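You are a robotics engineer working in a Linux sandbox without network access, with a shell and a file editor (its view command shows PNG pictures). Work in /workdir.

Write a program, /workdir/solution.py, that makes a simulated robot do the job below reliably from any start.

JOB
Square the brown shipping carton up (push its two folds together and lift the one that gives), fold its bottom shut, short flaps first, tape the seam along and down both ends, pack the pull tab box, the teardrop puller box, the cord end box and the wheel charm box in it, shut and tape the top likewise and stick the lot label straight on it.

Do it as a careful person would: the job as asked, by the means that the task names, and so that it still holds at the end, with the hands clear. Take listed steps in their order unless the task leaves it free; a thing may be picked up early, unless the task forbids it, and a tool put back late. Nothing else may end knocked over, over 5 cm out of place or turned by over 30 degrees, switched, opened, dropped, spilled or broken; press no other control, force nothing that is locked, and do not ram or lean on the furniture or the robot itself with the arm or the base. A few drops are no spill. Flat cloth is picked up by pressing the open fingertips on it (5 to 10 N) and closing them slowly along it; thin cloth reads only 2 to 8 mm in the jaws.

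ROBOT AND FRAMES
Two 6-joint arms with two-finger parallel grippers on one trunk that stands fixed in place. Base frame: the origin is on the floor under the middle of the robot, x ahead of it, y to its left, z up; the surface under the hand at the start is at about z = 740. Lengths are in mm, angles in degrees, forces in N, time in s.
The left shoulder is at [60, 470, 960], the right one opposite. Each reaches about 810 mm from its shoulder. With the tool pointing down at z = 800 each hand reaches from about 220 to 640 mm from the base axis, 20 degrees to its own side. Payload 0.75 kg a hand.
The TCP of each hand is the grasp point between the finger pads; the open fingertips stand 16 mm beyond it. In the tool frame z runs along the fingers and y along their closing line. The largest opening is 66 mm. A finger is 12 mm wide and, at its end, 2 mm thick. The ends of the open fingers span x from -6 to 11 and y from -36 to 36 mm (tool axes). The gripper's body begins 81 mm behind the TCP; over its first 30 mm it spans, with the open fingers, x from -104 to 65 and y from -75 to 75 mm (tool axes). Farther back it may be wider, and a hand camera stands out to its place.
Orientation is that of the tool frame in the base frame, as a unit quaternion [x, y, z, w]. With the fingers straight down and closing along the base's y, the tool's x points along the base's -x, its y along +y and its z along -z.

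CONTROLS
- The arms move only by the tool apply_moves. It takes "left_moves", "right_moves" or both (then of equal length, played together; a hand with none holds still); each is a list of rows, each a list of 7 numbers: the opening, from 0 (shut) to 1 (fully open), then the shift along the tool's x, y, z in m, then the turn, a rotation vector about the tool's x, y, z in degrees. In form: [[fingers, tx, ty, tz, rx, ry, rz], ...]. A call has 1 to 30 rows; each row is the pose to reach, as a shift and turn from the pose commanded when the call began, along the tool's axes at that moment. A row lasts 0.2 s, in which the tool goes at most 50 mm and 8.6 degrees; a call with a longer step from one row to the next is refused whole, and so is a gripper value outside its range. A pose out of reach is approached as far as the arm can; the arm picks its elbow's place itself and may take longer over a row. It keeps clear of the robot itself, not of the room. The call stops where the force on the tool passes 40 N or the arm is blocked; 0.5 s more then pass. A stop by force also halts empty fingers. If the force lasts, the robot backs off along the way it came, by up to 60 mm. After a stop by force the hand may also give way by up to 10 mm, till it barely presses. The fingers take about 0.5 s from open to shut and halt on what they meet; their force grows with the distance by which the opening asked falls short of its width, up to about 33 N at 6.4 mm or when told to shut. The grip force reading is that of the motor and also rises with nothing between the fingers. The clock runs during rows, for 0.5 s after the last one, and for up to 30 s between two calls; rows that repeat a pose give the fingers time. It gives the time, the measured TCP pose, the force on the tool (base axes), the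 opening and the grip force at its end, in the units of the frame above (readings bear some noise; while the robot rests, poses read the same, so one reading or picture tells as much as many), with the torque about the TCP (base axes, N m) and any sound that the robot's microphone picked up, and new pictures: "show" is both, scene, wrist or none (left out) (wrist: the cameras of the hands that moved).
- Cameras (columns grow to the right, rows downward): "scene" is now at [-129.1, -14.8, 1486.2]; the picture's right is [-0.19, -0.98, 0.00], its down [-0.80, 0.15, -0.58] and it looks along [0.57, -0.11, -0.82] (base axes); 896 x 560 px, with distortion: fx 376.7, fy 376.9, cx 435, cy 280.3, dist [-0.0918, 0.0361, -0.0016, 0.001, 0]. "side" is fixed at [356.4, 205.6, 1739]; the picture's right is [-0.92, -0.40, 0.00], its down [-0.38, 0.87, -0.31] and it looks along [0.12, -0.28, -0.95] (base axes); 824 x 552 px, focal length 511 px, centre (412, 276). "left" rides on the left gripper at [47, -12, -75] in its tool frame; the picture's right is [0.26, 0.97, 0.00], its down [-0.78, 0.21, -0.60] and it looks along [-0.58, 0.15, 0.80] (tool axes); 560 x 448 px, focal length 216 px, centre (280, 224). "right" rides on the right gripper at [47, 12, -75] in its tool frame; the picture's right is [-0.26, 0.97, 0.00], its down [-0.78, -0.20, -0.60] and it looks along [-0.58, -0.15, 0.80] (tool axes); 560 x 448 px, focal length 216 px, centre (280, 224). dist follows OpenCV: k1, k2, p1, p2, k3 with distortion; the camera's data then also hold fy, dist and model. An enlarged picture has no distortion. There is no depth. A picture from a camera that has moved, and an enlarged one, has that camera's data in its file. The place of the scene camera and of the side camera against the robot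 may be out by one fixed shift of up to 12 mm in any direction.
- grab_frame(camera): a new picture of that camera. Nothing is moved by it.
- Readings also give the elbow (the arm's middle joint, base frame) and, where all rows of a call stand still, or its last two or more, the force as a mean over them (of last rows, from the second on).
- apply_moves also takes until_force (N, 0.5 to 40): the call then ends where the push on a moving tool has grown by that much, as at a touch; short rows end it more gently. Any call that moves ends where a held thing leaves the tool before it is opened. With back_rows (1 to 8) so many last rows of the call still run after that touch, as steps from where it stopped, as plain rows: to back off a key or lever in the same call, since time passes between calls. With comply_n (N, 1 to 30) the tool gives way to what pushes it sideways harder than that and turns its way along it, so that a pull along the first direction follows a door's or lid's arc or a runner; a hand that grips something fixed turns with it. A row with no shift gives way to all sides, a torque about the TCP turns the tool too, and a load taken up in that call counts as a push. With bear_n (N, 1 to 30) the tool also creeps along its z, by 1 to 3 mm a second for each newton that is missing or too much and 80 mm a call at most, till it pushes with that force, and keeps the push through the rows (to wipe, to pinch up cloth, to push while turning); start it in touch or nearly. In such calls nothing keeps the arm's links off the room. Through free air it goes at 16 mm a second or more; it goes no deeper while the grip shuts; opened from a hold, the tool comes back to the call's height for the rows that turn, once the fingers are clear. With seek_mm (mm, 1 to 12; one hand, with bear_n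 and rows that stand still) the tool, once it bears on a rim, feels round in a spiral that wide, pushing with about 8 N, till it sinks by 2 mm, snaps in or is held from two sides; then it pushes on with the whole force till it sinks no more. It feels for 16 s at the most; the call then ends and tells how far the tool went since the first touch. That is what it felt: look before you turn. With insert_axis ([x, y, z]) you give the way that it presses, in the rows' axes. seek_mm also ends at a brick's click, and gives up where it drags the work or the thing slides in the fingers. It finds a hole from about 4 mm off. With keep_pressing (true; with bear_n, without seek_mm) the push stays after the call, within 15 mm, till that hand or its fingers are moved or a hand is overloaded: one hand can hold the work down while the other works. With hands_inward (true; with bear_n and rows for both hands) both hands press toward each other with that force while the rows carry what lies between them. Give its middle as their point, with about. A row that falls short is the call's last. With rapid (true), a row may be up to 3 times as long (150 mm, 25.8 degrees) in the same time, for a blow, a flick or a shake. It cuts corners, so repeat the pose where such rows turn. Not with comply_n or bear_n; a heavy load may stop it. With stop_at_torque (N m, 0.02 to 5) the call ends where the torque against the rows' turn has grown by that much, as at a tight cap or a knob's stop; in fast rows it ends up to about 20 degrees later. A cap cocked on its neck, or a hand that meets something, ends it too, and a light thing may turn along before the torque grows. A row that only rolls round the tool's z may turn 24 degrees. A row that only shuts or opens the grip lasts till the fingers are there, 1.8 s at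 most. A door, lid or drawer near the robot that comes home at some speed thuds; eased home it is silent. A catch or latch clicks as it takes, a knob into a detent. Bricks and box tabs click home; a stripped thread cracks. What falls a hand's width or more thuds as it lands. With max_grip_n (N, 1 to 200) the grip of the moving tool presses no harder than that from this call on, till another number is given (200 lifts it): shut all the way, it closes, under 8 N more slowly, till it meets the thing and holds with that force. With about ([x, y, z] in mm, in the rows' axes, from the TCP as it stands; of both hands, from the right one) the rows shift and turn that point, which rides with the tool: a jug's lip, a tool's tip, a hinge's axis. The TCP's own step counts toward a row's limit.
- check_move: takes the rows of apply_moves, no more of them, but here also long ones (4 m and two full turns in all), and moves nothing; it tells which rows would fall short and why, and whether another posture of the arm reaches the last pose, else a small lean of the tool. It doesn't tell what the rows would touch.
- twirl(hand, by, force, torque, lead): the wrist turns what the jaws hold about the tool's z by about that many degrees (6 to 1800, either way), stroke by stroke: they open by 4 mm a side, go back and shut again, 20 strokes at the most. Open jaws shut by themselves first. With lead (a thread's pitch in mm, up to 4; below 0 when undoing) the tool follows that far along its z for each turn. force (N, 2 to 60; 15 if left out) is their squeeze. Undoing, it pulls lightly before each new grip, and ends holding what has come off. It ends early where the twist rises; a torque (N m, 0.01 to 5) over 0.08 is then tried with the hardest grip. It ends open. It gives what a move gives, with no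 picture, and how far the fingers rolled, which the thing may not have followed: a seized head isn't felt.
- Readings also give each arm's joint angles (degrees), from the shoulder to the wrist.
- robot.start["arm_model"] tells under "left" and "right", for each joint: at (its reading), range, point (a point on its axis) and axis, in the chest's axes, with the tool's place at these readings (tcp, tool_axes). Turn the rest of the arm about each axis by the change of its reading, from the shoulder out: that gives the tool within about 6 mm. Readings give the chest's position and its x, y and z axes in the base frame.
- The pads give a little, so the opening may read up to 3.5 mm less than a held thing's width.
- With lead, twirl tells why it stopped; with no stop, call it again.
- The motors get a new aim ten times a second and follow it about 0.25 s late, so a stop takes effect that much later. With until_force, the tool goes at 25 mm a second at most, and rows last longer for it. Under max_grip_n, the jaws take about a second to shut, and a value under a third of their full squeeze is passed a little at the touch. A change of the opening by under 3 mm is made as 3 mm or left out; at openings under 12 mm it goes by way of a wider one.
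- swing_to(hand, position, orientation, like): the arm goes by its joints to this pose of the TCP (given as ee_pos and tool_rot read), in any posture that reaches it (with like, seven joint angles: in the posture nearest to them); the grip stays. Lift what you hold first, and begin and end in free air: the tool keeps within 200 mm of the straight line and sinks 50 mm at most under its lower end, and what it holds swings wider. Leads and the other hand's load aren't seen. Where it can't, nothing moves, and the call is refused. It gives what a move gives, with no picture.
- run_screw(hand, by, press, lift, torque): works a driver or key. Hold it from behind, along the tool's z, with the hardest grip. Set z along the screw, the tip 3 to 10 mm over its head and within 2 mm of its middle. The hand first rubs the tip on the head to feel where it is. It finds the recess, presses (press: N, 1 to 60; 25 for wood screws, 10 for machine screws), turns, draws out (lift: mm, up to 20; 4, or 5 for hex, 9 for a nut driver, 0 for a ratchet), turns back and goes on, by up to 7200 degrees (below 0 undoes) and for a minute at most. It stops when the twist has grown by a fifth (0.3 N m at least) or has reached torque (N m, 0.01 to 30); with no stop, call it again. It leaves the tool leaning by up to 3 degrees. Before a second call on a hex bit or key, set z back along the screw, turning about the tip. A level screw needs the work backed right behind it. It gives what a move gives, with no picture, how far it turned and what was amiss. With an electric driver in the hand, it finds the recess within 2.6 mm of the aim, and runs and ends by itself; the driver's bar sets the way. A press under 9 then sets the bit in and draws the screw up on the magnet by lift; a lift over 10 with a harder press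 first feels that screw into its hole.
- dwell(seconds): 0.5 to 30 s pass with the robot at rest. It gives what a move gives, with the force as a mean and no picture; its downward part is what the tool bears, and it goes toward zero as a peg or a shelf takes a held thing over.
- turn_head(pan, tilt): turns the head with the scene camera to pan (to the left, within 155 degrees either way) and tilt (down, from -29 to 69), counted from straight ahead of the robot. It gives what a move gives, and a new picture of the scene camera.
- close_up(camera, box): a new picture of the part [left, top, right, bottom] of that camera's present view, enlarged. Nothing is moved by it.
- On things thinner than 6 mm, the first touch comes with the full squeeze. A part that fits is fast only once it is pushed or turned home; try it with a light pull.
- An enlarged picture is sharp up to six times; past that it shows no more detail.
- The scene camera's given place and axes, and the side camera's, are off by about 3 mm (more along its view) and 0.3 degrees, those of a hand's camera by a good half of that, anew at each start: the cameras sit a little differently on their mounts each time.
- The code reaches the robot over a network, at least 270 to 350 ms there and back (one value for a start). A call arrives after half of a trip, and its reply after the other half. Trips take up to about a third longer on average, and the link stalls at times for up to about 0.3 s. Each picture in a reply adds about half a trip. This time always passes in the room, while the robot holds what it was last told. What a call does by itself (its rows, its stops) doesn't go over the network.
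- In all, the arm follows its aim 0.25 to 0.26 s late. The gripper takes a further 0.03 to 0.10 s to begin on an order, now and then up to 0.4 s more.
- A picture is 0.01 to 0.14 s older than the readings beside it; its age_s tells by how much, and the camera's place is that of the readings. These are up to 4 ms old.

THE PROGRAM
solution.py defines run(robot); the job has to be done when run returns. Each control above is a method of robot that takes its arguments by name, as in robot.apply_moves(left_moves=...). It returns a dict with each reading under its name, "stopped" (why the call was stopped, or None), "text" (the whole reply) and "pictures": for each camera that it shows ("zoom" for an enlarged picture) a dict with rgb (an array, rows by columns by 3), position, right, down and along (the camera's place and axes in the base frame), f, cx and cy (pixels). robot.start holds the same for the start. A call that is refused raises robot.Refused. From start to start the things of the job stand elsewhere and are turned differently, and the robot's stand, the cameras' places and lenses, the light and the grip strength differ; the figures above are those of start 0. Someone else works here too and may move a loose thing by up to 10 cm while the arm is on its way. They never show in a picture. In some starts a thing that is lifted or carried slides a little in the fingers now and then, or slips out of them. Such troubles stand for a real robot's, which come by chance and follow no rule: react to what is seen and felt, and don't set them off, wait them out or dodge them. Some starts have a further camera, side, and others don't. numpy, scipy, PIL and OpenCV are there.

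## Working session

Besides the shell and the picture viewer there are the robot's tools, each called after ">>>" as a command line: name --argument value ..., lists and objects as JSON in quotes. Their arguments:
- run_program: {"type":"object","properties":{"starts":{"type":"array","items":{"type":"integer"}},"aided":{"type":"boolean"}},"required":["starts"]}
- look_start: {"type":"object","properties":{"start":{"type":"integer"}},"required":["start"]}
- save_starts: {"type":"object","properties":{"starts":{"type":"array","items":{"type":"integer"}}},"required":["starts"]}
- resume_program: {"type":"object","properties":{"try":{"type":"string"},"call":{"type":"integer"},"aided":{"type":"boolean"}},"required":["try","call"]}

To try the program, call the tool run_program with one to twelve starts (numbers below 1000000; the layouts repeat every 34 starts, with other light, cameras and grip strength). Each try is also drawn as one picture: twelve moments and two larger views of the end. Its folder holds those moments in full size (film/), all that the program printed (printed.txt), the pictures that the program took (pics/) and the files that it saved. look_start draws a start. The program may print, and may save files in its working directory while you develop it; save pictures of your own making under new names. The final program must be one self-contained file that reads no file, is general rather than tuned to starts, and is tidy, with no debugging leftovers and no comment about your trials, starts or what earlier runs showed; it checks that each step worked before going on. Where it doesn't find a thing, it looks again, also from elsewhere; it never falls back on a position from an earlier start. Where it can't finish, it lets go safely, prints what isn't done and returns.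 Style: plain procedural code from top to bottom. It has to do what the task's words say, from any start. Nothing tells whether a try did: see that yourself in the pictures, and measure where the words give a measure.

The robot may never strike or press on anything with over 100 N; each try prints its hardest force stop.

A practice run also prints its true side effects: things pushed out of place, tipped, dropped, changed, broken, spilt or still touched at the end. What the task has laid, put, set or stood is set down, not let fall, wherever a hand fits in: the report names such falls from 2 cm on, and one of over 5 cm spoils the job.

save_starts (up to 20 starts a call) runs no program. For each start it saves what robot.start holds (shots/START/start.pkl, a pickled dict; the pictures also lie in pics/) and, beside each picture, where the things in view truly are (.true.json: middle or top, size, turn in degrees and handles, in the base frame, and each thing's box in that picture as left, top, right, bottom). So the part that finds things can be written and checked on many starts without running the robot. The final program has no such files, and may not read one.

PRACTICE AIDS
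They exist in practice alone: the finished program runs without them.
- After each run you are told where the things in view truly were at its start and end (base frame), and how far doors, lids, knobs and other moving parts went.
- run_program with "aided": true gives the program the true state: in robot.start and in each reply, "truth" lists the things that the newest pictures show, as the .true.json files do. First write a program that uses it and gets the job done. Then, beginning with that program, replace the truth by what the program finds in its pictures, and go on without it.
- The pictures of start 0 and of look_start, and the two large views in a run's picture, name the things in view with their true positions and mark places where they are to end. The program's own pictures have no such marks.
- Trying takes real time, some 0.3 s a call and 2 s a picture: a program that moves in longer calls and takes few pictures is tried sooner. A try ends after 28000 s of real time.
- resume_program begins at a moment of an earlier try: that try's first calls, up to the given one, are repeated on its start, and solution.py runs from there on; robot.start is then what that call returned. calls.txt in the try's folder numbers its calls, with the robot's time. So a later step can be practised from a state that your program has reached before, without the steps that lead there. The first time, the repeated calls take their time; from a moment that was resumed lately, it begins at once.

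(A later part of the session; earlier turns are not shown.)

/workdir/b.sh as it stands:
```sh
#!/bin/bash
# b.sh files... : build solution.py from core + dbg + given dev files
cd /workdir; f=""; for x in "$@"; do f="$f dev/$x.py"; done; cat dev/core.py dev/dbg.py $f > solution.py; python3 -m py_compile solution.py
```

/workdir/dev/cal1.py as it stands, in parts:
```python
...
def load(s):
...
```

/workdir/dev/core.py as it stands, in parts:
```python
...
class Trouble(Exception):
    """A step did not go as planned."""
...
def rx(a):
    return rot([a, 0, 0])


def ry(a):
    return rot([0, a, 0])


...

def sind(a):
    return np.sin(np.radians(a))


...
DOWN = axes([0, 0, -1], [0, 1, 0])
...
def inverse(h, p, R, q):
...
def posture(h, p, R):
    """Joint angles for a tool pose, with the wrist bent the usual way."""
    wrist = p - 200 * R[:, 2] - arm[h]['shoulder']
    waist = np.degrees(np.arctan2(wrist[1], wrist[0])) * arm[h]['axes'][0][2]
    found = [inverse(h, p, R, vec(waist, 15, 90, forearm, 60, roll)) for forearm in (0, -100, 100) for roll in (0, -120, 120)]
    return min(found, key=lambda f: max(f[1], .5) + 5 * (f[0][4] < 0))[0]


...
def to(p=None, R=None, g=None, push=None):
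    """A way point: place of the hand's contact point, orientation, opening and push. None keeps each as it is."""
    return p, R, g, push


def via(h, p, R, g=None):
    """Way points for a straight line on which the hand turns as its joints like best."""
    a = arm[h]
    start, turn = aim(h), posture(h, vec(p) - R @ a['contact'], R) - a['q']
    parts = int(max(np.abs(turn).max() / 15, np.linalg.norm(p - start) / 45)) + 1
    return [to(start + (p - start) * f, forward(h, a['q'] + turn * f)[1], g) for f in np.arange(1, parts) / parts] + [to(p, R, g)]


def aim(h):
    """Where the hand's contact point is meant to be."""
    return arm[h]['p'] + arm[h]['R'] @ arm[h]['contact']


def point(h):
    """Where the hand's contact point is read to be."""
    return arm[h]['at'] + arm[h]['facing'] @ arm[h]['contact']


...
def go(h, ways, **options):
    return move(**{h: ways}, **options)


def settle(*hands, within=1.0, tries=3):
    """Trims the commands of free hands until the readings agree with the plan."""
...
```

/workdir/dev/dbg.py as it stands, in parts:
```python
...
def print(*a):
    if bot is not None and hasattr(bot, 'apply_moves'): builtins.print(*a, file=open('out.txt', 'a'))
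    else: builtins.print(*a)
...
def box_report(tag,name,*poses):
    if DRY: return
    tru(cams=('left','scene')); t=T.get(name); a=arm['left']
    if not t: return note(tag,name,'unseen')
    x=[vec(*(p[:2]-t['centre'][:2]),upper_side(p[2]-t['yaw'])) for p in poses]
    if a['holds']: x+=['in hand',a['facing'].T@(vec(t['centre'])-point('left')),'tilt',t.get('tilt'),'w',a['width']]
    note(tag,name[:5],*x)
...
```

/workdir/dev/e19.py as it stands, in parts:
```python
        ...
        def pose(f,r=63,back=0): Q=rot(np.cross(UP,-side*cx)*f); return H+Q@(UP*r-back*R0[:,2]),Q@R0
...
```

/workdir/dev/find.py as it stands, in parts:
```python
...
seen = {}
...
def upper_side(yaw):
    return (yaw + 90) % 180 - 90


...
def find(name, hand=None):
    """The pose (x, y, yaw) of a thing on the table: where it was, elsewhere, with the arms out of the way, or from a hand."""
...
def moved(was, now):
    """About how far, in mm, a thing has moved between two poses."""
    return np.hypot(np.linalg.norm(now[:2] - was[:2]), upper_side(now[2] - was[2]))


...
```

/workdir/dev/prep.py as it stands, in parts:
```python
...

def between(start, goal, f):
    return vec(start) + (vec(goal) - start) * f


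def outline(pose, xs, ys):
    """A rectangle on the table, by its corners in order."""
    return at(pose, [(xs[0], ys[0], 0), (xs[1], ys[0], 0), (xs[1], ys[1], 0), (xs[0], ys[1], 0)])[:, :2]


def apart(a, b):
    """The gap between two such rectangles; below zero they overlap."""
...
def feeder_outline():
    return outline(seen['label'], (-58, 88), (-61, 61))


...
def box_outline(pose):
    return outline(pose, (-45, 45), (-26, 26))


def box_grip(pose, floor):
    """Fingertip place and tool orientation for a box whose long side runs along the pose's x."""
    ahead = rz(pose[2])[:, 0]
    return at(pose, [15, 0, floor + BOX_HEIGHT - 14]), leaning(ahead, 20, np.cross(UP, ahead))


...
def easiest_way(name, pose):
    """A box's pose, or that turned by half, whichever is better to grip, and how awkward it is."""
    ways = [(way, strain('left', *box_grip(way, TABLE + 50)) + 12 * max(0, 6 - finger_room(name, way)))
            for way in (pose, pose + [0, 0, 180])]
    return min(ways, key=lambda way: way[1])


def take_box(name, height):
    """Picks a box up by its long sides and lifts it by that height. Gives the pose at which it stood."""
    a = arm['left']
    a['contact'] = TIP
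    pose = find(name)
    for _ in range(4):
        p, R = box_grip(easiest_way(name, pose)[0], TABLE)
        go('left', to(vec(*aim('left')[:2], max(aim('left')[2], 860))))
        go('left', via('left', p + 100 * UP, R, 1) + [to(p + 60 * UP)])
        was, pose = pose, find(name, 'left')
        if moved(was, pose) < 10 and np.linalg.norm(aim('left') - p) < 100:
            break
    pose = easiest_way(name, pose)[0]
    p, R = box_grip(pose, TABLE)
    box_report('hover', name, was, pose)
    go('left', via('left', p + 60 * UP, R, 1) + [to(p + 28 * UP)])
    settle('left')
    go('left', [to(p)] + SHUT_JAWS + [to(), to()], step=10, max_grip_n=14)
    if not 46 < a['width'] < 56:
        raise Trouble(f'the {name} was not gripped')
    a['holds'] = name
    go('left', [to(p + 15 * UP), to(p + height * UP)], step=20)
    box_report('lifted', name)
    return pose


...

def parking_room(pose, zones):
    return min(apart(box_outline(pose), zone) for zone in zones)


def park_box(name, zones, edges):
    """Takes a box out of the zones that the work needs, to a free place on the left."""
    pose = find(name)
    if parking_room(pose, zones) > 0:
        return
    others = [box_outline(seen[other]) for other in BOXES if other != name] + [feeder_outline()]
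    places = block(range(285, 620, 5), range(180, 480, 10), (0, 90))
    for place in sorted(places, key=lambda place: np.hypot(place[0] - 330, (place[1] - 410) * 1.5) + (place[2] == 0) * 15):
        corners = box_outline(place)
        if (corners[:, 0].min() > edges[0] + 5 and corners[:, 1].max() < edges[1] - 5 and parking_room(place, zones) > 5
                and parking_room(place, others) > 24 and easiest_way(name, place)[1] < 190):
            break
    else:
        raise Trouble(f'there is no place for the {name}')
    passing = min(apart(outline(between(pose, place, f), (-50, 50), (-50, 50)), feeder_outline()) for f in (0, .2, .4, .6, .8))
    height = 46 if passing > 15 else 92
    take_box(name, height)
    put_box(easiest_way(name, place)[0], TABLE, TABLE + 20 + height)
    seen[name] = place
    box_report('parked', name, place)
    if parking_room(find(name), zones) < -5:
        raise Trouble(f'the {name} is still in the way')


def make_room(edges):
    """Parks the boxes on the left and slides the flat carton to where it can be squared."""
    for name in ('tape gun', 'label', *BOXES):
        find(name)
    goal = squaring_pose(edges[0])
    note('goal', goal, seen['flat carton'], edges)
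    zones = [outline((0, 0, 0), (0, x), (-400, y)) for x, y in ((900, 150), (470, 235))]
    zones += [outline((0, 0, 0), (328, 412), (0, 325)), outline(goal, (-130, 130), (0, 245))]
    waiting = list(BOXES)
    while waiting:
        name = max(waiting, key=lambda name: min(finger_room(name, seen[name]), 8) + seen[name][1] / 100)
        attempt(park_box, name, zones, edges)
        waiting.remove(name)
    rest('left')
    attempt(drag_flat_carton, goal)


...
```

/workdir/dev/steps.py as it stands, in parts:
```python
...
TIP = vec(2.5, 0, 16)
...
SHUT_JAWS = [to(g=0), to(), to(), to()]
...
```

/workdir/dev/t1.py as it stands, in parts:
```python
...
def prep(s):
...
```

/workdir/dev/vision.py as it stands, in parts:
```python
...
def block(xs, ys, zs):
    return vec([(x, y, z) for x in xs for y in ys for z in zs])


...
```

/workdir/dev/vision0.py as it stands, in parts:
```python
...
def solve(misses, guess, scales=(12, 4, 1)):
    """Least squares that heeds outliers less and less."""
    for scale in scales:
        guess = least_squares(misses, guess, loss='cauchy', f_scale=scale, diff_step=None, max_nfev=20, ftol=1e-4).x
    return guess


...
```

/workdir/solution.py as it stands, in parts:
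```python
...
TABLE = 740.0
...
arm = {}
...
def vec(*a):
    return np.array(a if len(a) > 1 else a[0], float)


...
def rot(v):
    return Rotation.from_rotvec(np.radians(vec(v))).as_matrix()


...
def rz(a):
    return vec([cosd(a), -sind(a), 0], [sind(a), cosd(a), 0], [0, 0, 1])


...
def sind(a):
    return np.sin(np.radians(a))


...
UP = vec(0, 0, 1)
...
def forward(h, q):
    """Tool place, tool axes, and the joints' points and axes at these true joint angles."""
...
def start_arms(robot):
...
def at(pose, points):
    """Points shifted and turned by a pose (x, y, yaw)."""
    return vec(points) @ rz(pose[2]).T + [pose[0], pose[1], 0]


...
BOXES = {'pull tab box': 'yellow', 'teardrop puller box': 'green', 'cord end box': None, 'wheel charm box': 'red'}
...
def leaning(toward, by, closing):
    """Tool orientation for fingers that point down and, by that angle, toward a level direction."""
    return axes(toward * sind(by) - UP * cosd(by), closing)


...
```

View /workdir/start0/pics/000_scene.png

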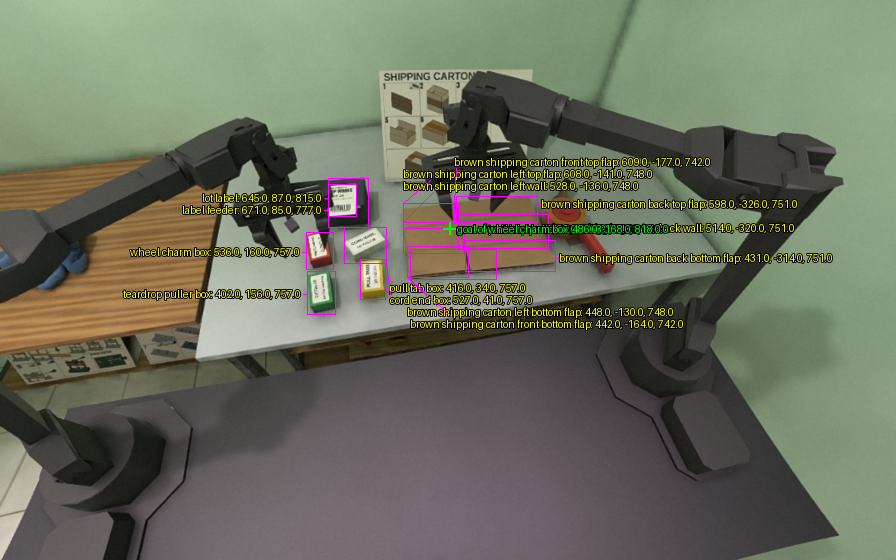

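```bash
cd /workdir && python3 - <<'P'
import pickle,numpy as np
np.set_printoptions(precision=0,suppress=True,linewidth=220)
L=pickle.load(open('dev/layouts.pkl','rb'))
for n in range(34):
    l=L[n]; print(n,' '.join(f"{k[:4]}{np.round(v).astype(int).tolist()}".replace(' ','') for k,v in l.items()))
P
```

```text
0 flat[519,-168,-5] tape[473,-498,6] labe[645,87,-5] pull[416,34,-2] tear[402,156,-176] cord[527,41,-67] whee[536,160,7] edge[250,395] goal[438,-178,-28]
1 flat[420,-115,25] tape[500,-490,20] labe[654,119,12] pull[371,111,29] tear[426,251,34] cord[487,95,179] whee[551,195,112] edge[300,445] goal[478,-74,8]
2 flat[459,-113,2] tape[442,-452,15] labe[592,98,16] pull[315,72,-138] tear[348,219,128] cord[469,131,65] whee[507,257,115] edge[219,445] goal[414,-162,-28]
3 flat[469,-88,0] tape[500,-491,10] labe[654,165,0] pull[393,129,162] tear[397,244,-89] cord[537,119,-111] whee[540,250,169] edge[300,495] goal[446,-122,-16]
4 flat[441,-126,-1] tape[428,-504,6] labe[587,166,0] pull[327,118,171] tear[356,240,120] cord[472,70,18] whee[484,258,-24] edge[219,495] goal[430,-130,-20]
5 flat[330,-193,37] tape[392,-587,22] labe[554,115,0] pull[335,48,-3] tear[306,149,-74] cord[457,86,179] whee[434,183,-87] edge[219,445] goal[430,-194,-20]
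6 flat[366,-237,0] tape[398,-636,10] labe[554,15,0] pull[265,-31,176] tear[265,91,-38] cord[458,-63,121] whee[423,71,-21] edge[219,345] goal[406,-258,-24]
7 flat[411,-154,2] tape[454,-499,17] labe[575,96,13] pull[299,46,104] tear[347,200,77] cord[428,30,150] whee[456,200,15] edge[219,445] goal[414,-178,-24]
8 flat[398,-198,32] tape[461,-634,4] labe[604,70,3] pull[333,5,-171] tear[308,161,-13] cord[475,34,89] whee[480,148,38] edge[250,395] goal[430,-218,-24]
9 flat[411,-84,18] tape[469,-396,4] labe[604,215,0] pull[322,144,-37] tear[300,264,-175] cord[518,163,101] whee[463,288,156] edge[250,520] goal[422,-66,-24]
10 flat[529,-185,4] tape[488,-553,7] labe[654,115,0] pull[407,34,-114] tear[388,191,48] cord[549,47,-13] whee[547,143,179] edge[300,445] goal[478,-178,-16]
11 flat[514,-161,-8] tape[496,-512,0] labe[638,75,9] pull[371,36,45] tear[345,174,10] cord[490,25,3] whee[503,170,22] edge[250,395] goal[430,-202,-24]
12 flat[487,-140,-26] tape[505,-544,-10] labe[645,171,-11] pull[364,106,28] tear[399,221,-42] cord[513,79,103] whee[497,215,95] edge[250,495] goal[487,-140,-26]
13 flat[470,-87,0] tape[500,-487,10] labe[654,165,0] pull[385,95,-46] tear[341,233,49] cord[520,128,124] whee[510,220,2] edge[300,495] goal[446,-114,-16]
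14 flat[479,-134,0] tape[512,-536,9] labe[654,115,0] pull[385,60,3] tear[352,154,46] cord[494,36,-54] whee[534,161,47] edge[300,445] goal[446,-170,-16]
15 flat[504,-140,1] tape[546,-539,4] labe[704,158,1] pull[480,93,41] tear[401,250,9] cord[600,81,79] whee[598,253,-102] edge[322,492] goal[502,-114,0]
16 flat[464,-140,-1] tape[490,-538,10] labe[654,115,0] pull[372,25,162] tear[332,159,81] cord[510,60,-2] whee[492,174,81] edge[300,445] goal[446,-170,-16]
17 flat[358,-105,15] tape[456,-485,5] labe[598,157,11] pull[339,91,100] tear[372,254,49] cord[478,93,54] whee[492,211,-86] edge[219,495] goal[438,-138,-28]
18 flat[433,-208,5] tape[437,-598,20] labe[596,21,8] pull[321,-7,-153] tear[328,124,-145] cord[439,43,-83] whee[476,146,169] edge[219,345] goal[414,-242,-24]
19 flat[468,-211,-16] tape[444,-618,22] labe[601,37,0] pull[327,38,39] tear[334,141,162] cord[499,40,68] whee[468,157,-35] edge[250,345] goal[422,-234,-24]
20 flat[452,-272,20] tape[447,-616,11] labe[598,69,0] pull[326,-18,177] tear[314,89,-65] cord[507,2,108] whee[453,132,-36] edge[219,395] goal[430,-218,-24]
21 flat[436,-239,-28] tape[439,-640,2] labe[605,58,-18] pull[312,-8,-109] tear[315,148,-82] cord[478,-8,48] whee[491,132,-58] edge[250,395] goal[446,-226,-28]
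22 flat[431,-131,16] tape[510,-507,19] labe[647,98,-1] pull[373,64,-39] tear[369,189,152] cord[531,53,-1] whee[492,165,21] edge[250,445] goal[430,-178,-20]
23 flat[383,-212,0] tape[455,-566,27] labe[604,65,0] pull[326,35,-44] tear[316,152,-64] cord[498,-9,121] whee[489,157,130] edge[250,395] goal[422,-210,-24]
24 flat[488,-87,-23] tape[450,-491,0] labe[600,175,-8] pull[345,125,-6] tear[347,278,17] cord[485,189,7] whee[472,304,-127] edge[250,495] goal[470,-122,-16]
25 flat[403,-195,7] tape[436,-566,-4] labe[603,80,-6] pull[324,-6,154] tear[313,160,-163] cord[468,26,-25] whee[461,145,61] edge[250,395] goal[438,-210,-28]
26 flat[472,-137,0] tape[505,-535,10] labe[654,115,0] pull[414,38,84] tear[350,158,150] cord[527,57,-22] whee[518,153,1] edge[300,445] goal[446,-170,-16]
27 flat[417,-127,-5] tape[471,-452,-12] labe[594,174,-3] pull[299,132,-64] tear[299,277,-96] cord[458,186,2] whee[462,280,-137] edge[219,495] goal[438,-114,-24]
28 flat[476,-102,28] tape[522,-530,-2] labe[640,75,-17] pull[404,72,35] tear[372,194,41] cord[528,76,-180] whee[521,168,6] edge[250,395] goal[454,-194,-20]
29 flat[503,-33,-2] tape[496,-487,7] labe[654,215,0] pull[355,142,-127] tear[342,263,54] cord[557,146,-133] whee[495,263,129] edge[300,520] goal[494,-82,-12]
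30 flat[433,-145,-19] tape[458,-539,-6] labe[599,164,5] pull[347,94,-113] tear[312,238,115] cord[504,85,-108] whee[469,199,-174] edge[219,495] goal[430,-146,-20]
31 flat[409,-224,7] tape[447,-593,11] labe[604,65,0] pull[300,-25,-100] tear[358,130,-71] cord[484,3,174] whee[478,149,11] edge[250,395] goal[430,-218,-24]
32 flat[427,-240,21] tape[449,-631,22] labe[592,46,6] pull[361,-2,-96] tear[321,102,6] cord[487,15,165] whee[456,158,-148] edge[219,395] goal[422,-234,-24]
33 flat[501,-197,-5] tape[482,-545,16] labe[622,102,-4] pull[356,87,104] tear[341,199,162] cord[495,25,-69] whee[509,210,111] edge[250,445] goal[454,-194,-28]
```

```bash
cd /workdir && ./b.sh vision find steps prep m1 && cat > dev/t8.py <<'P'
import sys,pickle,numpy as np
G={'__name__':'sol'}; exec(compile(open('/workdir/solution.py').read(),'solution.py','exec'),G); globals().update({k:v for k,v in G.items() if k not in('print','__name__')})
class S: start=pickle.load(open('/workdir/shots/29/start.pkl','rb'))
start_arms(S); L=pickle.load(open('/workdir/dev/layouts.pkl','rb'))
for e in (20,25,30,35,40,45,50,60):
    p,R,_,_=forward('left',vec(0,15,e,0,60,0)); print(e,round(np.linalg.norm(p-200*R[:,2]-arm['left']['shoulder'])),end='; ')
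print()
def grip(pose,lean,tilt):
    ahead=rz(pose[2])[:,0]
    return at(pose,[np.interp(lean,[20,50],[15,-15]),0,TABLE+9+26*sind(abs(tilt))]),rot(ahead*tilt)@leaning(ahead,lean,np.cross(UP,ahead))
for n in range(34):
    for b in BOXES:
        res=[]
        for flip in (0,180):
            for lean in (20,35,50):
                for tilt in (0,-10,10,-20,20):
                    p,R=grip(L[n][b]+[0,0,flip],lean,tilt); d=np.linalg.norm(p-216*R[:,2]-arm['left']['shoulder'])
                    res.append((max(d-540,0)*3+abs(tilt)+(lean-20)/3,round(d),flip,lean,tilt))
        r=min(res)
        if r[3]>20 or r[4]: print(n,b[:4],r[1:],end=' | ')
P
python3 dev/t8.py
```

```text
20 604; 25 601; 30 598; 35 593; 40 587; 45 580; 50 571; 60 552; 
0 cord (525, 0, 35, 0) | 3 cord (511, 0, 20, 20) | 4 cord (529, 0, 35, 0) | 6 cord (491, 180, 50, 0) | 8 cord (522, 180, 35, 0) | 10 cord (541, 0, 35, 0) | 11 cord (524, 0, 50, 0) | 12 cord (505, 180, 35, 0) | 14 cord (493, 0, 35, 0) | 14 whee (524, 0, 20, -10) | 15 pull (525, 0, 20, -10) | 15 cord (567, 180, 35, 20) | 15 whee (538, 0, 20, 10) | 16 cord (522, 0, 35, 0) | 17 cord (525, 180, 20, 10) | 18 pull (510, 180, 20, -10) | 19 cord (529, 180, 20, 20) | 20 cord (539, 180, 35, 0) | 21 cord (561, 180, 20, 20) | 22 cord (511, 0, 50, 0) | 23 cord (529, 180, 35, 0) | 25 cord (492, 0, 35, 0) | 26 cord (510, 0, 35, 0) | 28 cord (524, 180, 35, 0) | 29 cord (517, 180, 20, -20) | 30 cord (534, 0, 20, 10) | 31 cord (516, 180, 50, 0) | 32 cord (524, 180, 35, 0) | 33 cord (512, 0, 35, 0) | 
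```

```bash
cd /workdir && python3 - <<'P'
import re
s=open('dev/core.py').read()
a=s.index('def via(h, p, R, g=None):'); b=s.index('def aim(h):')
s=s[:a]+'''def via(h, p, R, g=None):
    """Way points for a straight line on which the wrist's joints turn evenly."""
    a = arm[h]
    start, turn = aim(h), posture(h, vec(p) - R @ a['contact'], R) - a['q']
    parts, ways = int(max(np.abs(turn).max() / 15, np.linalg.norm(p - start) / 45)) + 1, []
    for f in np.arange(1, parts) / parts:
        q = a['q'] + turn * f
        for _ in range(5):
            place, facing, points, lines = forward(h, q)
            place = place + facing @ a['contact']
            q[:3] += np.degrees(np.linalg.solve(np.cross(lines[:3], place - points[:3]).T, between(start, p, f) - place)).clip(-15, 15)
            q[2] = max(q[2], 45)
        ways.append(to(place, facing, g))
    return ways + [to(p, R, g)]


'''+s[b:]
s=s.replace('''def sind(a):''','''def between(start, goal, f):
    return vec(start) + (vec(goal) - start) * f


def sind(a):''')
open('dev/core.py','w').write(s)
s=open('dev/prep.py').read()
s=s.replace('''def between(start, goal, f):
    return vec(start) + (vec(goal) - start) * f


''','')
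a=s.index('def box_grip(pose, floor):'); b=s.index('def parking_room')
s=s[:a]+'''def box_grip(pose, floor, lean, low, tilt=0):
    """Place and orientation of fingertips that hold a box that low, leaning along it, with the box rocked on an edge by tilt."""
    edge = 26 * np.sign(tilt)
    return (at(pose, vec(0, -edge, floor) + rx(tilt) @ [15 - (lean - 20) * .8, edge, low]),
            rz(pose[2]) @ rx(tilt) @ ry(-lean) @ DOWN)


def strain(h, p, R):
    """How awkward a pose of the contact point is for the arm; under 100 it is easy."""
    p = p - R @ arm[h]['contact']
    if np.linalg.norm(p - 200 * R[:, 2] - arm[h]['shoulder']) > 595:
        return 1000
    q, miss = inverse(h, p, R, posture(h, p, R))
    return (50 * miss + abs(q[5]) / 2 + abs(q[3]) / 4 + 5 * max(0, 58 - q[2]) + 5 * max(0, 30 - q[4])
            + 10 * max(0, abs(q[3]) - 150, abs(q[5]) - 150))


def finger_room(name, pose):
    """The gap that the open fingers round a box leave to the other boxes and the feeder."""
    others = [box_outline(seen[other]) for other in BOXES if other != name and other in seen]
    return min([apart(outline(pose, (-12, 28), (-39, 39)), other) for other in others]
               + [apart(outline(pose, (-25, 20), (-52, 52)), feeder_outline())])


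def easiest_grip(name, pose, leans=(20,), tilts=(0,)):
    """How awkward the best grip on a box is, and that grip: the box's pose (maybe turned by half), lean and tilt."""
    grips = [(strain('left', *box_grip(way, TABLE + 40, lean, 10, tilt)) + 12 * max(0, 6 - finger_room(name, way))
              + lean - 20 + 2.5 * abs(tilt), way, lean, tilt) for way in (pose, pose + [0, 0, 180]) for lean in leans for tilt in tilts]
    return min(grips, key=lambda grip: grip[0])


def take_box(name, low, height, leans=(20,), tilts=(0,)):
    """Picks a box up by its long sides and lifts it by that height. Gives the lean of the grip."""
    a = arm['left']
    a['contact'] = TIP
    pose = find(name)
    for _ in range(4):
        _, pose, lean, tilt = easiest_grip(name, pose, leans, tilts)
        p, R = box_grip(pose, TABLE + 70 - low, lean, low, tilt)
        go('left', to(vec(*aim('left')[:2], max(aim('left')[2], 860))))
        go('left', via('left', p + 40 * UP - 15 * R[:, 2], R, 1) + [to(p - 15 * R[:, 2]), to()])
        was, pose = pose, find(name, 'left')
        if moved(was, pose) < 12:
            break
    else:
        raise Trouble(f'the {name} does not stay in its place')
    box_report('hover', name, was, pose)
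    pose = vec(*pose[:2], was[2] + upper_side(pose[2] - was[2]))
    p, R = box_grip(pose, TABLE, lean, low, tilt)
    p, out = p + .45 * tilt * rz(pose[2])[:, 1], rz(pose[2]) @ rx(tilt) @ UP
    go('left', to(p + (46 - low) * out, R))
    settle('left')
    go('left', [to(p)] + SHUT_JAWS + [to(), to()], step=10, max_grip_n=14)
    if not 46 < a['width'] < 56:
        raise Trouble(f'the {name} was not gripped')
    a['holds'] = name
    go('left', [to(p + 15 * UP), to(p + height * UP)], step=20)
    box_report('lifted', name)
    return lean


def put_box(pose, floor, clear, lean, low, tilt=0):
    """Sets the held box down there, from that height; tilted, it lands on one edge and rocks flat."""
    p, R = box_grip(pose, floor, lean, low, tilt)
    above, out = vec(p[0], p[1], clear), rz(pose[2]) @ rx(tilt) @ UP
    go('left', via('left', above, R))
    settle('left')
    box_report('above', arm['left']['holds'])
    go('left', [to(p + 18 * UP)], step=15)
    go('left', [to(p + UP), to()], step=5)
    arm['left']['holds'] = None
    go('left', [to(p + 2 * UP, g=.92), to(), to(), to(p + 25 * out), to(above + 9 * (out - UP))], step=20)
    go('left', to(g=1), max_grip_n=200)


'''+s[b:]
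s=s.replace("easiest_way(name, place)[1] < 190","easiest_grip(name, place)[0] < 170")
s=s.replace('''    take_box(name, height)
    put_box(easiest_way(name, place)[0], TABLE, TABLE + 20 + height)
''','''    lean = take_box(name, 10, height, (20, 35, 45), (0, -10, 10, -20, 20))
    put_box(easiest_grip(name, place, [lean])[1], TABLE, TABLE + 12 + height, lean, 10)
''')
open('dev/prep.py','w').write(s)
P
./b.sh vision find steps prep m1 && time python3 dev/dry.py 0 2 3 5 6 9 15 21 29
```

```text
== layout 0
L [829, 801] l [345. 360. 768.] [ 27.  11. 145. -52.  11.  78.] pitch 11
L [829, 802] l [345. 360. 751.] [ 27.  15. 145. -72.   9.  98.] pitch 9
L [829, 804] l [345. 360. 844.] [ 27.  -6. 140. -20.  28.  43.] pitch 9
L [829, 802] l [460. 360. 751.] [ 19.  26. 121. -24.  15.  41.] pitch 15
L [829, 804] l [460. 360. 798.] [ 19.  17. 120. -16.  23.  32.] pitch 15
L [890, 863] l [362. -36. 762.] [ 66.  43.  96. -98.  17.  35.] pitch 17
== layout 2
L [829, 798] l [345. 410. 798.] [ 16.   0. 148. -24.  13.  39.] pitch 13
L [829, 799] l [345. 410. 798.] [ 16.   2. 147. -24.  13.  38.] pitch 13
L [829, 799] l [345. 410. 798.] [ 16.   1. 148. -24.  13.  39.] pitch 13
L [829, 799] l [345. 410. 798.] [ 16.   2. 147. -24.  13.  38.] pitch 13
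L [829, 801] l [345. 410. 768.] [ 16.   9. 148. -54.   6.  69.] pitch 6
L [829, 802] l [345. 410. 751.] [ 16.  13. 148. -96.   5. 110.] pitch 5
L [829, 804] l [345. 410. 798.] [ 16.   0. 147. -24.  13.  38.] pitch 5 jump 30
L [829, 805] l [345. 410. 798.] [ 16.   0. 147. -24.  13.  38.] pitch 13
L [828, 772] l [345. 410. 860.] [ 16. -12. 143. -11.  29.  24.] pitch 13
L [890, 869] l [324. -57. 746.] [ 72.  46.  93. -94.  21.  36.] plate 181
== layout 3
== layout 5
L [829, 801] l [345. 410. 768.] [ 16.   9. 148. -54.   6.  68.] pitch 6
L [829, 802] l [345. 410. 751.] [ 16.  13. 148. -96.   5. 110.] pitch 5
L [829, 804] l [345. 410. 844.] [ 16.  -9. 144. -13.  25.  26.] pitch 5 jump 30
== layout 6
L [828, 785] l [280. -32. 750.] [ 74.  49.  73. -24.  53.  83.] plate 182
L [849, 263] l [ 605.  287. 1000.] [  7.  44.  36.  35.  94. -80.] elbow 36
L [849, 264] l [ 240.  520. 1040.] [-15. -33. 120.  -0.  92. -15.] elbow 36
L [890, 865] l [ 320. -121.  740.] [ 75.  56.  71. -67.  28.  11.] plate 178
L [890, 869] l [ 308. -160.  746.] [ 77.  62.  57. -54.  34.  -1.] plate 167
L [890, 870] l [ 324. -167.  742.] [ 76.  65.  51. -51.  35.  -6.] j1 margin 5 plate 173
L [890, 871] l [ 324. -167.  744.] [ 76.  63.  52. -51.  35.  -6.] j1 margin 5
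L [890, 875] l [ 324. -167.  744.] [ 76.  64.  53. -46.  35.  -6.] j1 margin 6
L [957, 916] l [314. -96. 900.] [ 75.  32.  80. -47.  36. -11.] j1 margin 6 plate 182
== layout 9
L [902, 899] r [ 301. -252.  826.] [ 35.  -1. 138.  49.  21.  15.] pitch 17
L [909, 899] r [387. -59. 834.] [ 46.  22. 109.  82.  15.  -6.] pitch 15
L [909, 899] r [387. -59. 834.] [ 46.  24. 108.  88.  14. -12.] pitch 14
L [911, 899] r [ 327. -194.  872.] [ 40.   0. 127.  34.  26.  37.] pitch 14
== layout 15
L [828, 785] l [603.  77. 758.] [  27.   63.   50.   41.   46. -104.] j1 margin 7
L [828, 789] l [603.  77. 850.] [ 27.  52.  48.  36.  54. -96.] j1 margin 7
L [958, 942] r [484. -45. 992.] [ 37.  38.  48.  25.  75. -55.] jump 26
== layout 21
L [829, 798] l [345. 360. 798.] [ 27.   3. 144. -33.  17.  57.] pitch 17
L [829, 799] l [345. 360. 798.] [ 27.   4. 143. -32.  17.  57.] pitch 17
L [829, 799] l [345. 360. 798.] [ 27.   3. 144. -33.  17.  57.] pitch 17
L [829, 799] l [345. 360. 798.] [ 27.   4. 143. -32.  17.  57.] pitch 17
L [829, 801] l [345. 360. 768.] [ 27.  11. 145. -52.  11.  78.] pitch 11
L [829, 802] l [345. 360. 751.] [ 27.  15. 145. -72.   9.  98.] pitch 9
L [829, 804] l [345. 360. 798.] [ 27.   3. 143. -32.  17.  57.] pitch 9
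L [829, 802] l [460. 360. 751.] [ 19.  26. 122. -24.  15.  41.] pitch 15
L [829, 804] l [460. 360. 844.] [ 19.  10. 118. -12.  31.  28.] pitch 15
== layout 29
real	1m38.896s
user	1m38.741s
sys	0m0.147s
```

```bash
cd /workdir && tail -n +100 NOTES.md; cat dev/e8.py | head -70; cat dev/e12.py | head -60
```

```text
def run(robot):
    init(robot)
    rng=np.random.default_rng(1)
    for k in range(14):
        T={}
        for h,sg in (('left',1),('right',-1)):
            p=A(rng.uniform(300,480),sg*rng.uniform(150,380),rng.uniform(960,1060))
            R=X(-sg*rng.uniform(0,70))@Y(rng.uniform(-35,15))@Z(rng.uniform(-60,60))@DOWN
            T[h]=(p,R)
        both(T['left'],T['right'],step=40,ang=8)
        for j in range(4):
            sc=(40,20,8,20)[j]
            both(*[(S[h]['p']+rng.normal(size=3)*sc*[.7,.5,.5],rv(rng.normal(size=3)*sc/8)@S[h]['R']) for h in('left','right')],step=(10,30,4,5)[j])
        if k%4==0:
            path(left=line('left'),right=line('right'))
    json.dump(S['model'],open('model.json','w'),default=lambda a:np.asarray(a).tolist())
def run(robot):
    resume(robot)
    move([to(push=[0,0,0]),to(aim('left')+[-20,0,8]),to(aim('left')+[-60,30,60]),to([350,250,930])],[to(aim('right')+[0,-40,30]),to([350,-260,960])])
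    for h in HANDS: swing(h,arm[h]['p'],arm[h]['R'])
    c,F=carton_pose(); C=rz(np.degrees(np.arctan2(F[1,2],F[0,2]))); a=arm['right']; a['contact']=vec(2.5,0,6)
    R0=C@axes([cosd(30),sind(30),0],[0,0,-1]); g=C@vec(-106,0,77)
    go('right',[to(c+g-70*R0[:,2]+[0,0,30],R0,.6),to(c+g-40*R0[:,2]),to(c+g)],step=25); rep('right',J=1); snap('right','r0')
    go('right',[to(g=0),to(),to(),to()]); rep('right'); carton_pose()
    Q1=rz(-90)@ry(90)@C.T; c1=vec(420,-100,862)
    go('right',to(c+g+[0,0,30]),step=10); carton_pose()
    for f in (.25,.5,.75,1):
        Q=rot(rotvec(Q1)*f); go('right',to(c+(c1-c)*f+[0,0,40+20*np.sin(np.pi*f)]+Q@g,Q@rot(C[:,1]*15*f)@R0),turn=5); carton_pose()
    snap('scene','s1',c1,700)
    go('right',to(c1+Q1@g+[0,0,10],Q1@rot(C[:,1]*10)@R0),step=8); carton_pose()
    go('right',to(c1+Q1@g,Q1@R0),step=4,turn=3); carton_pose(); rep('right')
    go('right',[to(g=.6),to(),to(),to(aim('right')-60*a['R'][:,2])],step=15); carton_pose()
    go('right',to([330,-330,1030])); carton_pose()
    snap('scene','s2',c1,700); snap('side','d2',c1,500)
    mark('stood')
```

```bash
cd /workdir && cat dev/e7.py; cat dev/e9.py dev/e10.py | head -70; grep -l "lip\|LIP" dev/*.py
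```

```text
def wall_now():
    angs()
    return T['C left wall']['now'] if 'C left wall' in T else T['C right wall']['now'] if 'C right wall' in T else 180-T['C back wall']['now']
def hook(W,f,dz,out=0,x=-30):
    K=vec(0,-110-150*cosd(f)-4*sind(f),744+150*sind(f)-4*cosd(f)+dz)
    e=np.interp(f,[2,25],[4,14]); a=max(f,54)
    return W(*(K+e*vec(0,cosd(a),-sind(a))+out*vec(0,-sind(a),-cosd(a))+[x,0,0]))
def run(robot):
    start_arms(robot)
    swing('left',[300,300,1000],DOWN); swing('right',[300,-400,1000],DOWN)
    C,W=flat_truth()
    RL=C@ry(-45)@rz(-90)@DOWN; RR=C@rx(30)@DOWN
    arm['left']['contact']=vec(2.5,2*np.sign(-RL[2,1]),16); arm['right']['contact']=vec(2.5,-33,16)
    y=-22
    move([to(W(-142,y,820),RL,0),to(W(-142,y,770))],[to(W(-30,-275,820),RR),to(W(-30,-275,770))]); rep('left',J=1); rep('right')
    move(to(W(-142,y,755)),to(W(-30,-275,755)),step=5); rep('left'); rep('right')
    feel({'left':-UP,'right':-UP},hold=2); z={h:point(h)[2] for h in HANDS}; print(z)
    lift=6.5
    for k in range(4):
        go('left',[to(W(-142,y,z['left']+lift+6),push=[0,0,0]),to(W(-142,y,z['left']+lift+6)),to(W(-132,y,z['left']+lift))],step=4); rep('left')
        go('left',to(W(-114,y,z['left']+lift)),step=3); rep('left'); angs()
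        snap('left',f'l0{k}',point('left'),60)
        go('left',to(aim('left')+C@vec(3,0,-4)),step=2); rep('left')
        feel({'left':-UP},hold=5); rep('left')
        h=point('left')[2]-z['left']; print('height',h)
        snap('left',f'l1{k}',point('left'),60)
        C,W=flat_truth()
        if 2<h<7: break
        lift+=-3 if h>7 else 1
        go('left',to(aim('left')+[0,0,10],push=[0,0,0]))
    go('left',to(push=[0,0,-9])); dz=z['right']-740
    mark('lip')
    go('right',to(hook(W,2,dz,-1),push=C@vec(-.5,1.5,0)),step=3)
    f=2
    for top in (50,70,90,110,130,150):
        go('right',[to(hook(W,a,dz),push=C@vec(0,1,0)) for a in np.arange(f+3,top+3,5)],step=10); rep('right',top); wall_now()
        if top in(90,150): snap('scene',f's{top}',W(0,-40,790),600)
        low=max(top-70,2)
        go('right',[to(hook(W,a,dz),push=[0,0,0]) for a in np.arange(top,low-1,-4)],step=10); f=low
        print('rest',wall_now())
    bot.dwell(seconds=10); wall_now()
    snap('scene','s0',W(0,-40,790),600)
    mark('over')
def gunR(t,a):
    x=t*cosd(a)+UP*sind(a); y=-t*sind(a)+UP*cosd(a)
    return np.column_stack([x,y,np.cross(x,y)])
def run(robot):
    start_arms(robot)
    swing('left',[300,300,1000],DOWN); swing('right',[300,-400,1000],DOWN)
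    C,W=flat_truth(); g=T['red tape gun']
    G=rz(g['yaw']+3); o=vec(g['centre']); P=o+rz(g['yaw'])@vec(-42,-18.3,0)
    a=arm['right']; a['contact']=vec(2.5,0,0)
    RL=C@rx(-40)@DOWN
    move([to(W(0,20,850),RL,0),to(W(0,20,765))],[to(P+[0,0,120],G@DOWN),to(P+[0,0,30])])
    feel({'left':-UP},hold=15)
    go('right',to(P+[0,0,5]),step=10)
    go('right',[to(g=0),to(),to(),to()])
    a['load']=3.6; a['load_at']=vec(-70,25,0)
    go('right',to(P+[0,0,100]),step=15); gun_calib(); a['contact']=vec(2.5,0,0)
    t=C@vec(-1,0,0)
    go('right',to([400,-400,1020],rx(45)@G@DOWN))
    a['contact']=vec(-181,-32.2,5)
    S=W(100,-150,762); an=75
    go('right',to(S+[0,0,120],gunR(t,30)))
    go('right',to(S+[0,0,40],gunR(t,an))); Q=gun_calib()
    go('right',to(S+[0,0,20],gunR(t,an)@Q)); settle('right');  Q=gun_calib()
    go('right',to(S+[0,0,0],gunR(t,an)@Q),step=5); rep('right'); gun_calib()
    mark('above')
    d=0
    for F in (3,6,10,15):
        go('right',[to(push=-F*UP),to(),to()]); rep('right',F); print(latest['right_torque'],latest.get('sound')); c,G=gun_true(-a['facing'][:,2]); print('   true',c+G@ROLLER,G[:,2])
        d+=35
        go('right',to(S+t*d),step=5); rep('right',d); print(latest['right_torque'],latest.get('sound')); c,G=gun_true(-a['facing'][:,2]); print('   true',c+G@ROLLER,G[:,2])
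        snap('scene',f's{F}',S+t*d,250)
    others()
    mark('pulled')
    go('right',to(S+t*(d+10)+[0,0,30],push=[0,0,0]),step=5); rep('right'); others(); snap('scene','s4',S+t*d,300); snap('right','g4',point('right'),150)
    for an in range(80,161,10):
        go('right',to(S+t*(d+10)+[0,0,30+max(0,an-115)],gunR(t,an)@Q),turn=4); rep('right',an); print(latest['right_torque'],latest.get('sound'))
        if an%30==0: snap('right',f'g5{an}',point('right'),150)
    snap('scene','s5',S+t*90,300)
    go('right',to(aim('right')+[0,0,60]),step=5); rep('right'); others(); snap('scene','s7',S+t*90,300)
def run(robot):
    start_arms(robot)
    swing('left',[300,300,1000],DOWN); swing('right',[300,-400,1000],DOWN)
    a=arm['right']; a['contact']=vec(2.5,0,0)
    for x,z,ps,dy in [(-42,-2,0,0),(-42,3,0,0),(-42,-8,0,0),(-42,8,0,0),(-34,0,0,0),(-34,0,0,4),(-34,0,0,-4),(-34,0,20,0),(-34,0,-20,0),(-34,-8,0,0),(-55,0,0,0),(-42,0,0,0)]:
        g=tru()['red tape gun']; G=rz(g['yaw']); o=vec(g['centre']); P=o+G@vec(x,-18.3,z); R=G@rz(dy)@ry(-ps)@DOWN
        go('right',[to(P+[0,0,60],R,.65),to(P+[0,0,25]),to(P)],step=20); settle('right',tries=1)
        go('right',[to(g=0),to(),to(),to()]); w=a['width']; g1=tru()['red tape gun']
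        a['load']=3.6; a['load_at']=vec(-70,25,0)
        go('right',to(P+[0,0,50]),step=10); g2=tru()['red tape gun']; w2=a['width']
        bot.dwell(seconds=3); g3=tru()['red tape gun']
        print((x,z,ps,dy),'w',w,w2,latest['right_gripper_force'],'shift',G.T@(vec(g1['centre'])-o),g1['yaw']-g['yaw'],'tilt',g2['tilt'],g3['tilt'],'yaw',g3['yaw']-g['yaw'],'z',g3['centre'][2])
        a['load']=0
        go('right',to(P),step=10); go('right',[to(g=.65),to(),to()]); go('right',to(P+[0,0,60]),step=20)
dev/c2.py
dev/cal1.py
dev/core.py
dev/dbg.py
dev/e31.py
dev/e7.py
dev/kin.py
dev/lib0.py
dev/prep.py
dev/srch2.py
dev/sweep.py
dev/t8.py
dev/vision.py
dev/vision0.py
```

```bash
cd /workdir && python3 - <<'P'
s=open('dev/prep.py').read()
a=s.index('def easiest_grip'); b=s.index('def put_box')
s=s[:a]+'''def easiest_grip(name, pose, leans=(20,), tilts=(0,)):
    """How awkward the best grip on a box is, and that grip: the box's pose (maybe turned by half), lean and tilt."""
    grips = [(strain('left', *box_grip(way, TABLE + 10, lean, 10, tilt)) + 12 * max(0, 6 - finger_room(name, way))
              + lean - 20 + 2.5 * abs(tilt), way, lean, tilt) for way in (pose, pose + [0, 0, 180]) for lean in leans for tilt in tilts]
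    return min(grips, key=lambda grip: grip[0])


def take_box(name, low, height, leans=(20,), tilts=(0,)):
    """Picks a box up by its long sides and lifts it by that height."""
    a = arm['left']
    a['contact'] = TIP
    pose = find(name)
    for _ in range(4):
        _, pose, lean, tilt = easiest_grip(name, pose, leans, tilts)
        p, R = box_grip(pose, TABLE + 70 - low, lean, low, tilt)
        go('left', to(vec(*aim('left')[:2], max(aim('left')[2], 860))))
        go('left', via('left', p + 40 * UP - 15 * R[:, 2], R, 1) + [to(p - 15 * R[:, 2]), to()])
        was, pose = pose, find(name, 'left')
        if moved(was, pose) < 12:
            break
    else:
        raise Trouble(f'the {name} does not stay in its place')
    box_report('hover', name, was, pose)
    pose = vec(*pose[:2], was[2] + upper_side(pose[2] - was[2]))
    p, R = box_grip(pose, TABLE, lean, low, tilt)
    p, out = p + .45 * tilt * rz(pose[2])[:, 1], rz(pose[2]) @ rx(tilt) @ UP
    go('left', to(p + (46 - low) * out, R))
    settle('left')
    go('left', [to(p)] + SHUT_JAWS + [to(), to()], step=10, max_grip_n=14)
    if not 46 < a['width'] < 56:
        raise Trouble(f'the {name} was not gripped')
    a['holds'] = name
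    go('left', [to(p + 15 * UP), to(p + height * UP)], step=20)
    box_report('lifted', name)


'''+s[b:]
a=s.index('def park_box'); b=s.index('def make_room')
s=s[:a]+'''def park_box(name, zones, edges):
    """Takes a box out of the zones that the work needs, to a free place on the left."""
    pose, tilts = find(name), (0, -10, 10, -20, 20)
    if parking_room(pose, zones) > 0 and easiest_grip(name, pose)[0] < 170:
        return
    lean = easiest_grip(name, pose, (20, 35, 45), tilts)[2]
    others = [box_outline(seen[other]) for other in BOXES if other != name] + [feeder_outline()]
    places = block(range(285, 620, 10), range(180, 480, 10), (0, 90))
    for place in sorted(places, key=lambda place: np.hypot(place[0] - 350, (place[1] - 390) * 1.5) + (place[2] == 0) * 15):
        corners = box_outline(place)
        if (corners[:, 0].min() > edges[0] + 5 and corners[:, 1].max() < edges[1] - 5 and parking_room(place, zones) > 5
                and parking_room(place, others) > 24 and easiest_grip(name, place, [lean])[0] < 110 + lean):
            break
    else:
        raise Trouble(f'there is no place for the {name}')
    passing = min(apart(outline(between(pose, place, f), (-50, 50), (-50, 50)), feeder_outline()) for f in (0, .2, .4, .6, .8))
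    height = 46 if passing > 15 else 92
    take_box(name, 10, height, [lean], tilts)
    put_box(easiest_grip(name, place, [lean])[1], TABLE, TABLE + 12 + height, lean, 10)
    seen[name] = place
    box_report('parked', name, place)
    if parking_room(find(name), zones) < -5:
        raise Trouble(f'the {name} is still in the way')


'''+s[b:]
s=s.replace('''    zones = [outline((0, 0, 0), (0, x), (-400, y)) for x, y in ((900, 150), (470, 235))]
    zones += [outline((0, 0, 0), (328, 412), (0, 325)), outline(goal, (-130, 130), (0, 245))]
''','''    zones = [outline((0, 0, 0), (0, x), (-400, y)) for x, y in ((900, 150), (470, 228))] + [outline(goal, (-130, 130), (0, 245))]
''')
open('dev/prep.py','w').write(s)
P
./b.sh vision find steps prep m1 && (python3 dev/dry.py 0 2 3 5 6 9 15 21 29 > /tmp/d1.txt & python3 dev/dry.py 1 4 7 8 10 11 12 13 18 19 > /tmp/d2.txt; wait; cat /tmp/d1.txt /tmp/d2.txt)
```

```text
== layout 0
L [829, 800] l [400. 360. 768.] [ 22.  16. 134. -34.  13.  54.] pitch 13
L [829, 801] l [400. 360. 751.] [ 22.  20. 134. -43.  11.  64.] pitch 11
L [829, 803] l [400. 360. 844.] [ 22.   2. 130. -16.  29.  35.] pitch 11
L [889, 862] l [362. -36. 762.] [ 66.  43.  96. -98.  17.  35.] pitch 17
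== layout 2
L [889, 868] l [324. -57. 746.] [ 72.  46.  93. -94.  21.  36.] plate 181
== layout 3
== layout 5
L [829, 801] l [360. 290. 751.] [ 38.  20. 134. -49.  16.  85.] pitch 16
L [829, 803] l [360. 290. 798.] [ 38.  10. 132. -32.  24.  66.] pitch 16
== layout 6
L [828, 785] l [278.  84. 754.] [ 69.  31. 110. -37.  32.  60.] plate 173
L [829, 800] l [360. 310. 768.] [ 35.  15. 137. -43.  16.  76.] pitch 16
L [829, 801] l [360. 310. 751.] [ 35.  19. 137. -53.  14.  85.] pitch 14
L [829, 803] l [360. 310. 798.] [ 35.   8. 135. -32.  22.  63.] pitch 14
L [828, 785] l [280. -32. 750.] [ 74.  49.  73. -24.  53.  83.] plate 182
L [848, 263] l [ 605.  287. 1000.] [  7.  44.  36.  35.  94. -80.] elbow 36
L [848, 264] l [ 240.  520. 1040.] [-15. -33. 120.  -0.  92. -15.] elbow 36
L [889, 864] l [ 320. -121.  740.] [ 75.  56.  71. -67.  28.  11.] plate 178
L [889, 868] l [ 308. -160.  746.] [ 77.  62.  57. -54.  34.  -1.] plate 167
L [889, 869] l [ 324. -167.  742.] [ 76.  65.  51. -51.  35.  -6.] j1 margin 5 plate 173
L [889, 870] l [ 324. -167.  744.] [ 76.  63.  52. -51.  35.  -6.] j1 margin 5
L [889, 874] l [ 324. -167.  744.] [ 76.  64.  53. -46.  35.  -6.] j1 margin 6
L [956, 915] l [314. -96. 900.] [ 75.  32.  80. -47.  36. -11.] j1 margin 6 plate 182
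== layout 9
L [901, 898] r [ 301. -252.  826.] [ 35.  -1. 138.  49.  21.  15.] pitch 17
L [908, 898] r [387. -59. 834.] [ 46.  22. 109.  82.  15.  -6.] pitch 15
L [908, 898] r [387. -59. 834.] [ 46.  24. 108.  88.  14. -12.] pitch 14
L [910, 898] r [ 327. -194.  872.] [ 40.   0. 127.  34.  26.  37.] pitch 14
== layout 15
L [828, 785] l [601.  66. 758.] [ 33.  64.  42.  15.  49. -79.] j1 margin 6
L [828, 789] l [601.  66. 850.] [ 33.  55.  38.  13.  59. -75.] elbow 38 j1 margin 6
L [829, 797] l [515. 375. 844.] [  3.  26.  91.  23.  62. -99.] elbow 38
L [957, 941] r [484. -45. 992.] [ 37.  38.  48.  25.  75. -55.] jump 26
== layout 21
L [829, 800] l [400. 360. 768.] [ 22.  17. 134. -34.  13.  54.] pitch 13
L [829, 801] l [400. 360. 751.] [ 22.  20. 134. -43.  11.  64.] pitch 11
L [829, 803] l [400. 360. 798.] [ 22.   9. 133. -23.  19.  43.] pitch 11
== layout 29
== layout 1
L [829, 801] l [370. 290. 751.] [ 37.  21. 132. -47.  16.  81.] pitch 16
L [829, 803] l [370. 290. 798.] [ 37.  11. 131. -30.  24.  64.] pitch 16
L [957, 941] r [462. -45. 992.] [ 39.  33.  56.  25.  71. -55.] pitch 11 jump 39
== layout 4
== layout 7
L [829, 801] l [360. 290. 751.] [ 38.  20. 134. -49.  16.  85.] pitch 16
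L [829, 803] l [360. 290. 798.] [ 38.  10. 132. -32.  24.  66.] pitch 16
L [889, 868] l [316. -80. 746.] [ 74.  49.  85. -80.  26.  25.] plate 176
L [889, 869] l [332. -87. 742.] [ 73.  51.  81. -77.  25.  21.] plate 180
== layout 8
L [829, 800] l [400. 360. 768.] [ 22.  17. 134. -34.  13.  54.] pitch 13
L [829, 801] l [400. 360. 751.] [ 22.  20. 134. -43.  11.  64.] pitch 11
L [829, 803] l [400. 360. 798.] [ 22.   9. 133. -23.  19.  43.] pitch 11
== layout 10
L [829, 801] l [370. 290. 751.] [ 37.  21. 132. -47.  16.  81.] pitch 16
L [829, 803] l [370. 290. 798.] [ 37.  11. 131. -31.  24.  64.] pitch 16
== layout 11
L [829, 800] l [400. 360. 768.] [ 22.  17. 134. -34.  13.  54.] pitch 13
L [829, 801] l [400. 360. 751.] [ 22.  20. 134. -43.  11.  64.] pitch 11
L [829, 803] l [400. 360. 798.] [ 22.   9. 133. -23.  19.  43.] pitch 11
== layout 12
L [828, 785] l [410. 211. 750.] [ 35.  27. 118.   8.  15. -14.] pitch 15
L [828, 789] l [410. 211. 796.] [ 35.  19. 116.   5.  23. -11.] pitch 15
L [829, 801] l [360. 290. 751.] [ 38.  20. 134. -49.  16.  85.] pitch 16
L [829, 803] l [360. 290. 798.] [ 38.  10. 132. -32.  24.  66.] pitch 16
L [956, 886] l [415.  -4. 850.] [ 58.  31.  96. -61.  15.  -7.] pitch 15
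L [889, 862] l [406.   0. 762.] [  59.   42.   98. -109.   15.   43.] pitch 13
L [889, 863] l [406.   0. 750.] [  59.   43.   97. -114.   15.   48.] pitch 15
L [889, 864] l [406.   0. 740.] [  59.   45.   97. -118.   16.   52.] pitch 15
L [889, 868] l [393. -38. 746.] [ 63.  47.  89. -95.  16.  31.] pitch 15
L [889, 869] l [408. -45. 742.] [ 62.  49.  85. -89.  15.  24.] pitch 15
L [889, 870] l [408. -45. 744.] [ 62.  47.  86. -88.  15.  23.] pitch 15
L [889, 874] l [408. -45. 744.] [ 62.  49.  86. -86.  14.  24.] pitch 14
L [956, 915] l [401.  25. 900.] [ 58.  19. 103. -49.  17. -20.] pitch 14
== layout 13
L [829, 801] l [370. 290. 751.] [ 37.  21. 132. -47.  16.  81.] pitch 16
L [829, 803] l [370. 290. 798.] [ 37.  11. 131. -30.  24.  64.] pitch 16
== layout 18
L [829, 800] l [360. 310. 768.] [ 35.  15. 137. -43.  16.  76.] pitch 16
L [829, 801] l [360. 310. 751.] [ 35.  19. 137. -53.  14.  85.] pitch 14
L [829, 803] l [360. 310. 798.] [ 35.   8. 135. -32.  22.  63.] pitch 14
L [848, 263] l [ 605.  275. 1000.] [ 13.  53.  14.  20. 106. -71.] miss 10 elbow 14
L [848, 264] l [ 240.  520. 1040.] [-15. -33. 120.  -0.  92. -15.] elbow 14
L [889, 868] l [ 316. -144.  746.] [ 76.  59.  63. -58.  32.   3.] plate 175
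L [889, 869] l [ 332. -151.  742.] [ 75.  62.  58. -55.  32.  -2.] plate 181
== layout 19
L [829, 800] l [360. 310. 768.] [ 35.  15. 137. -43.  16.  76.] pitch 16
L [829, 801] l [360. 310. 751.] [ 35.  19. 137. -53.  14.  85.] pitch 14
L [829, 803] l [360. 310. 798.] [ 35.   8. 135. -32.  22.  63.] pitch 14
L [848, 263] l [ 605.  275. 1000.] [ 13.  53.  14.  20. 106. -70.] miss 6 elbow 14
L [848, 264] l [ 240.  520. 1040.] [-15. -33. 120.  -0.  92. -15.] elbow 14
```

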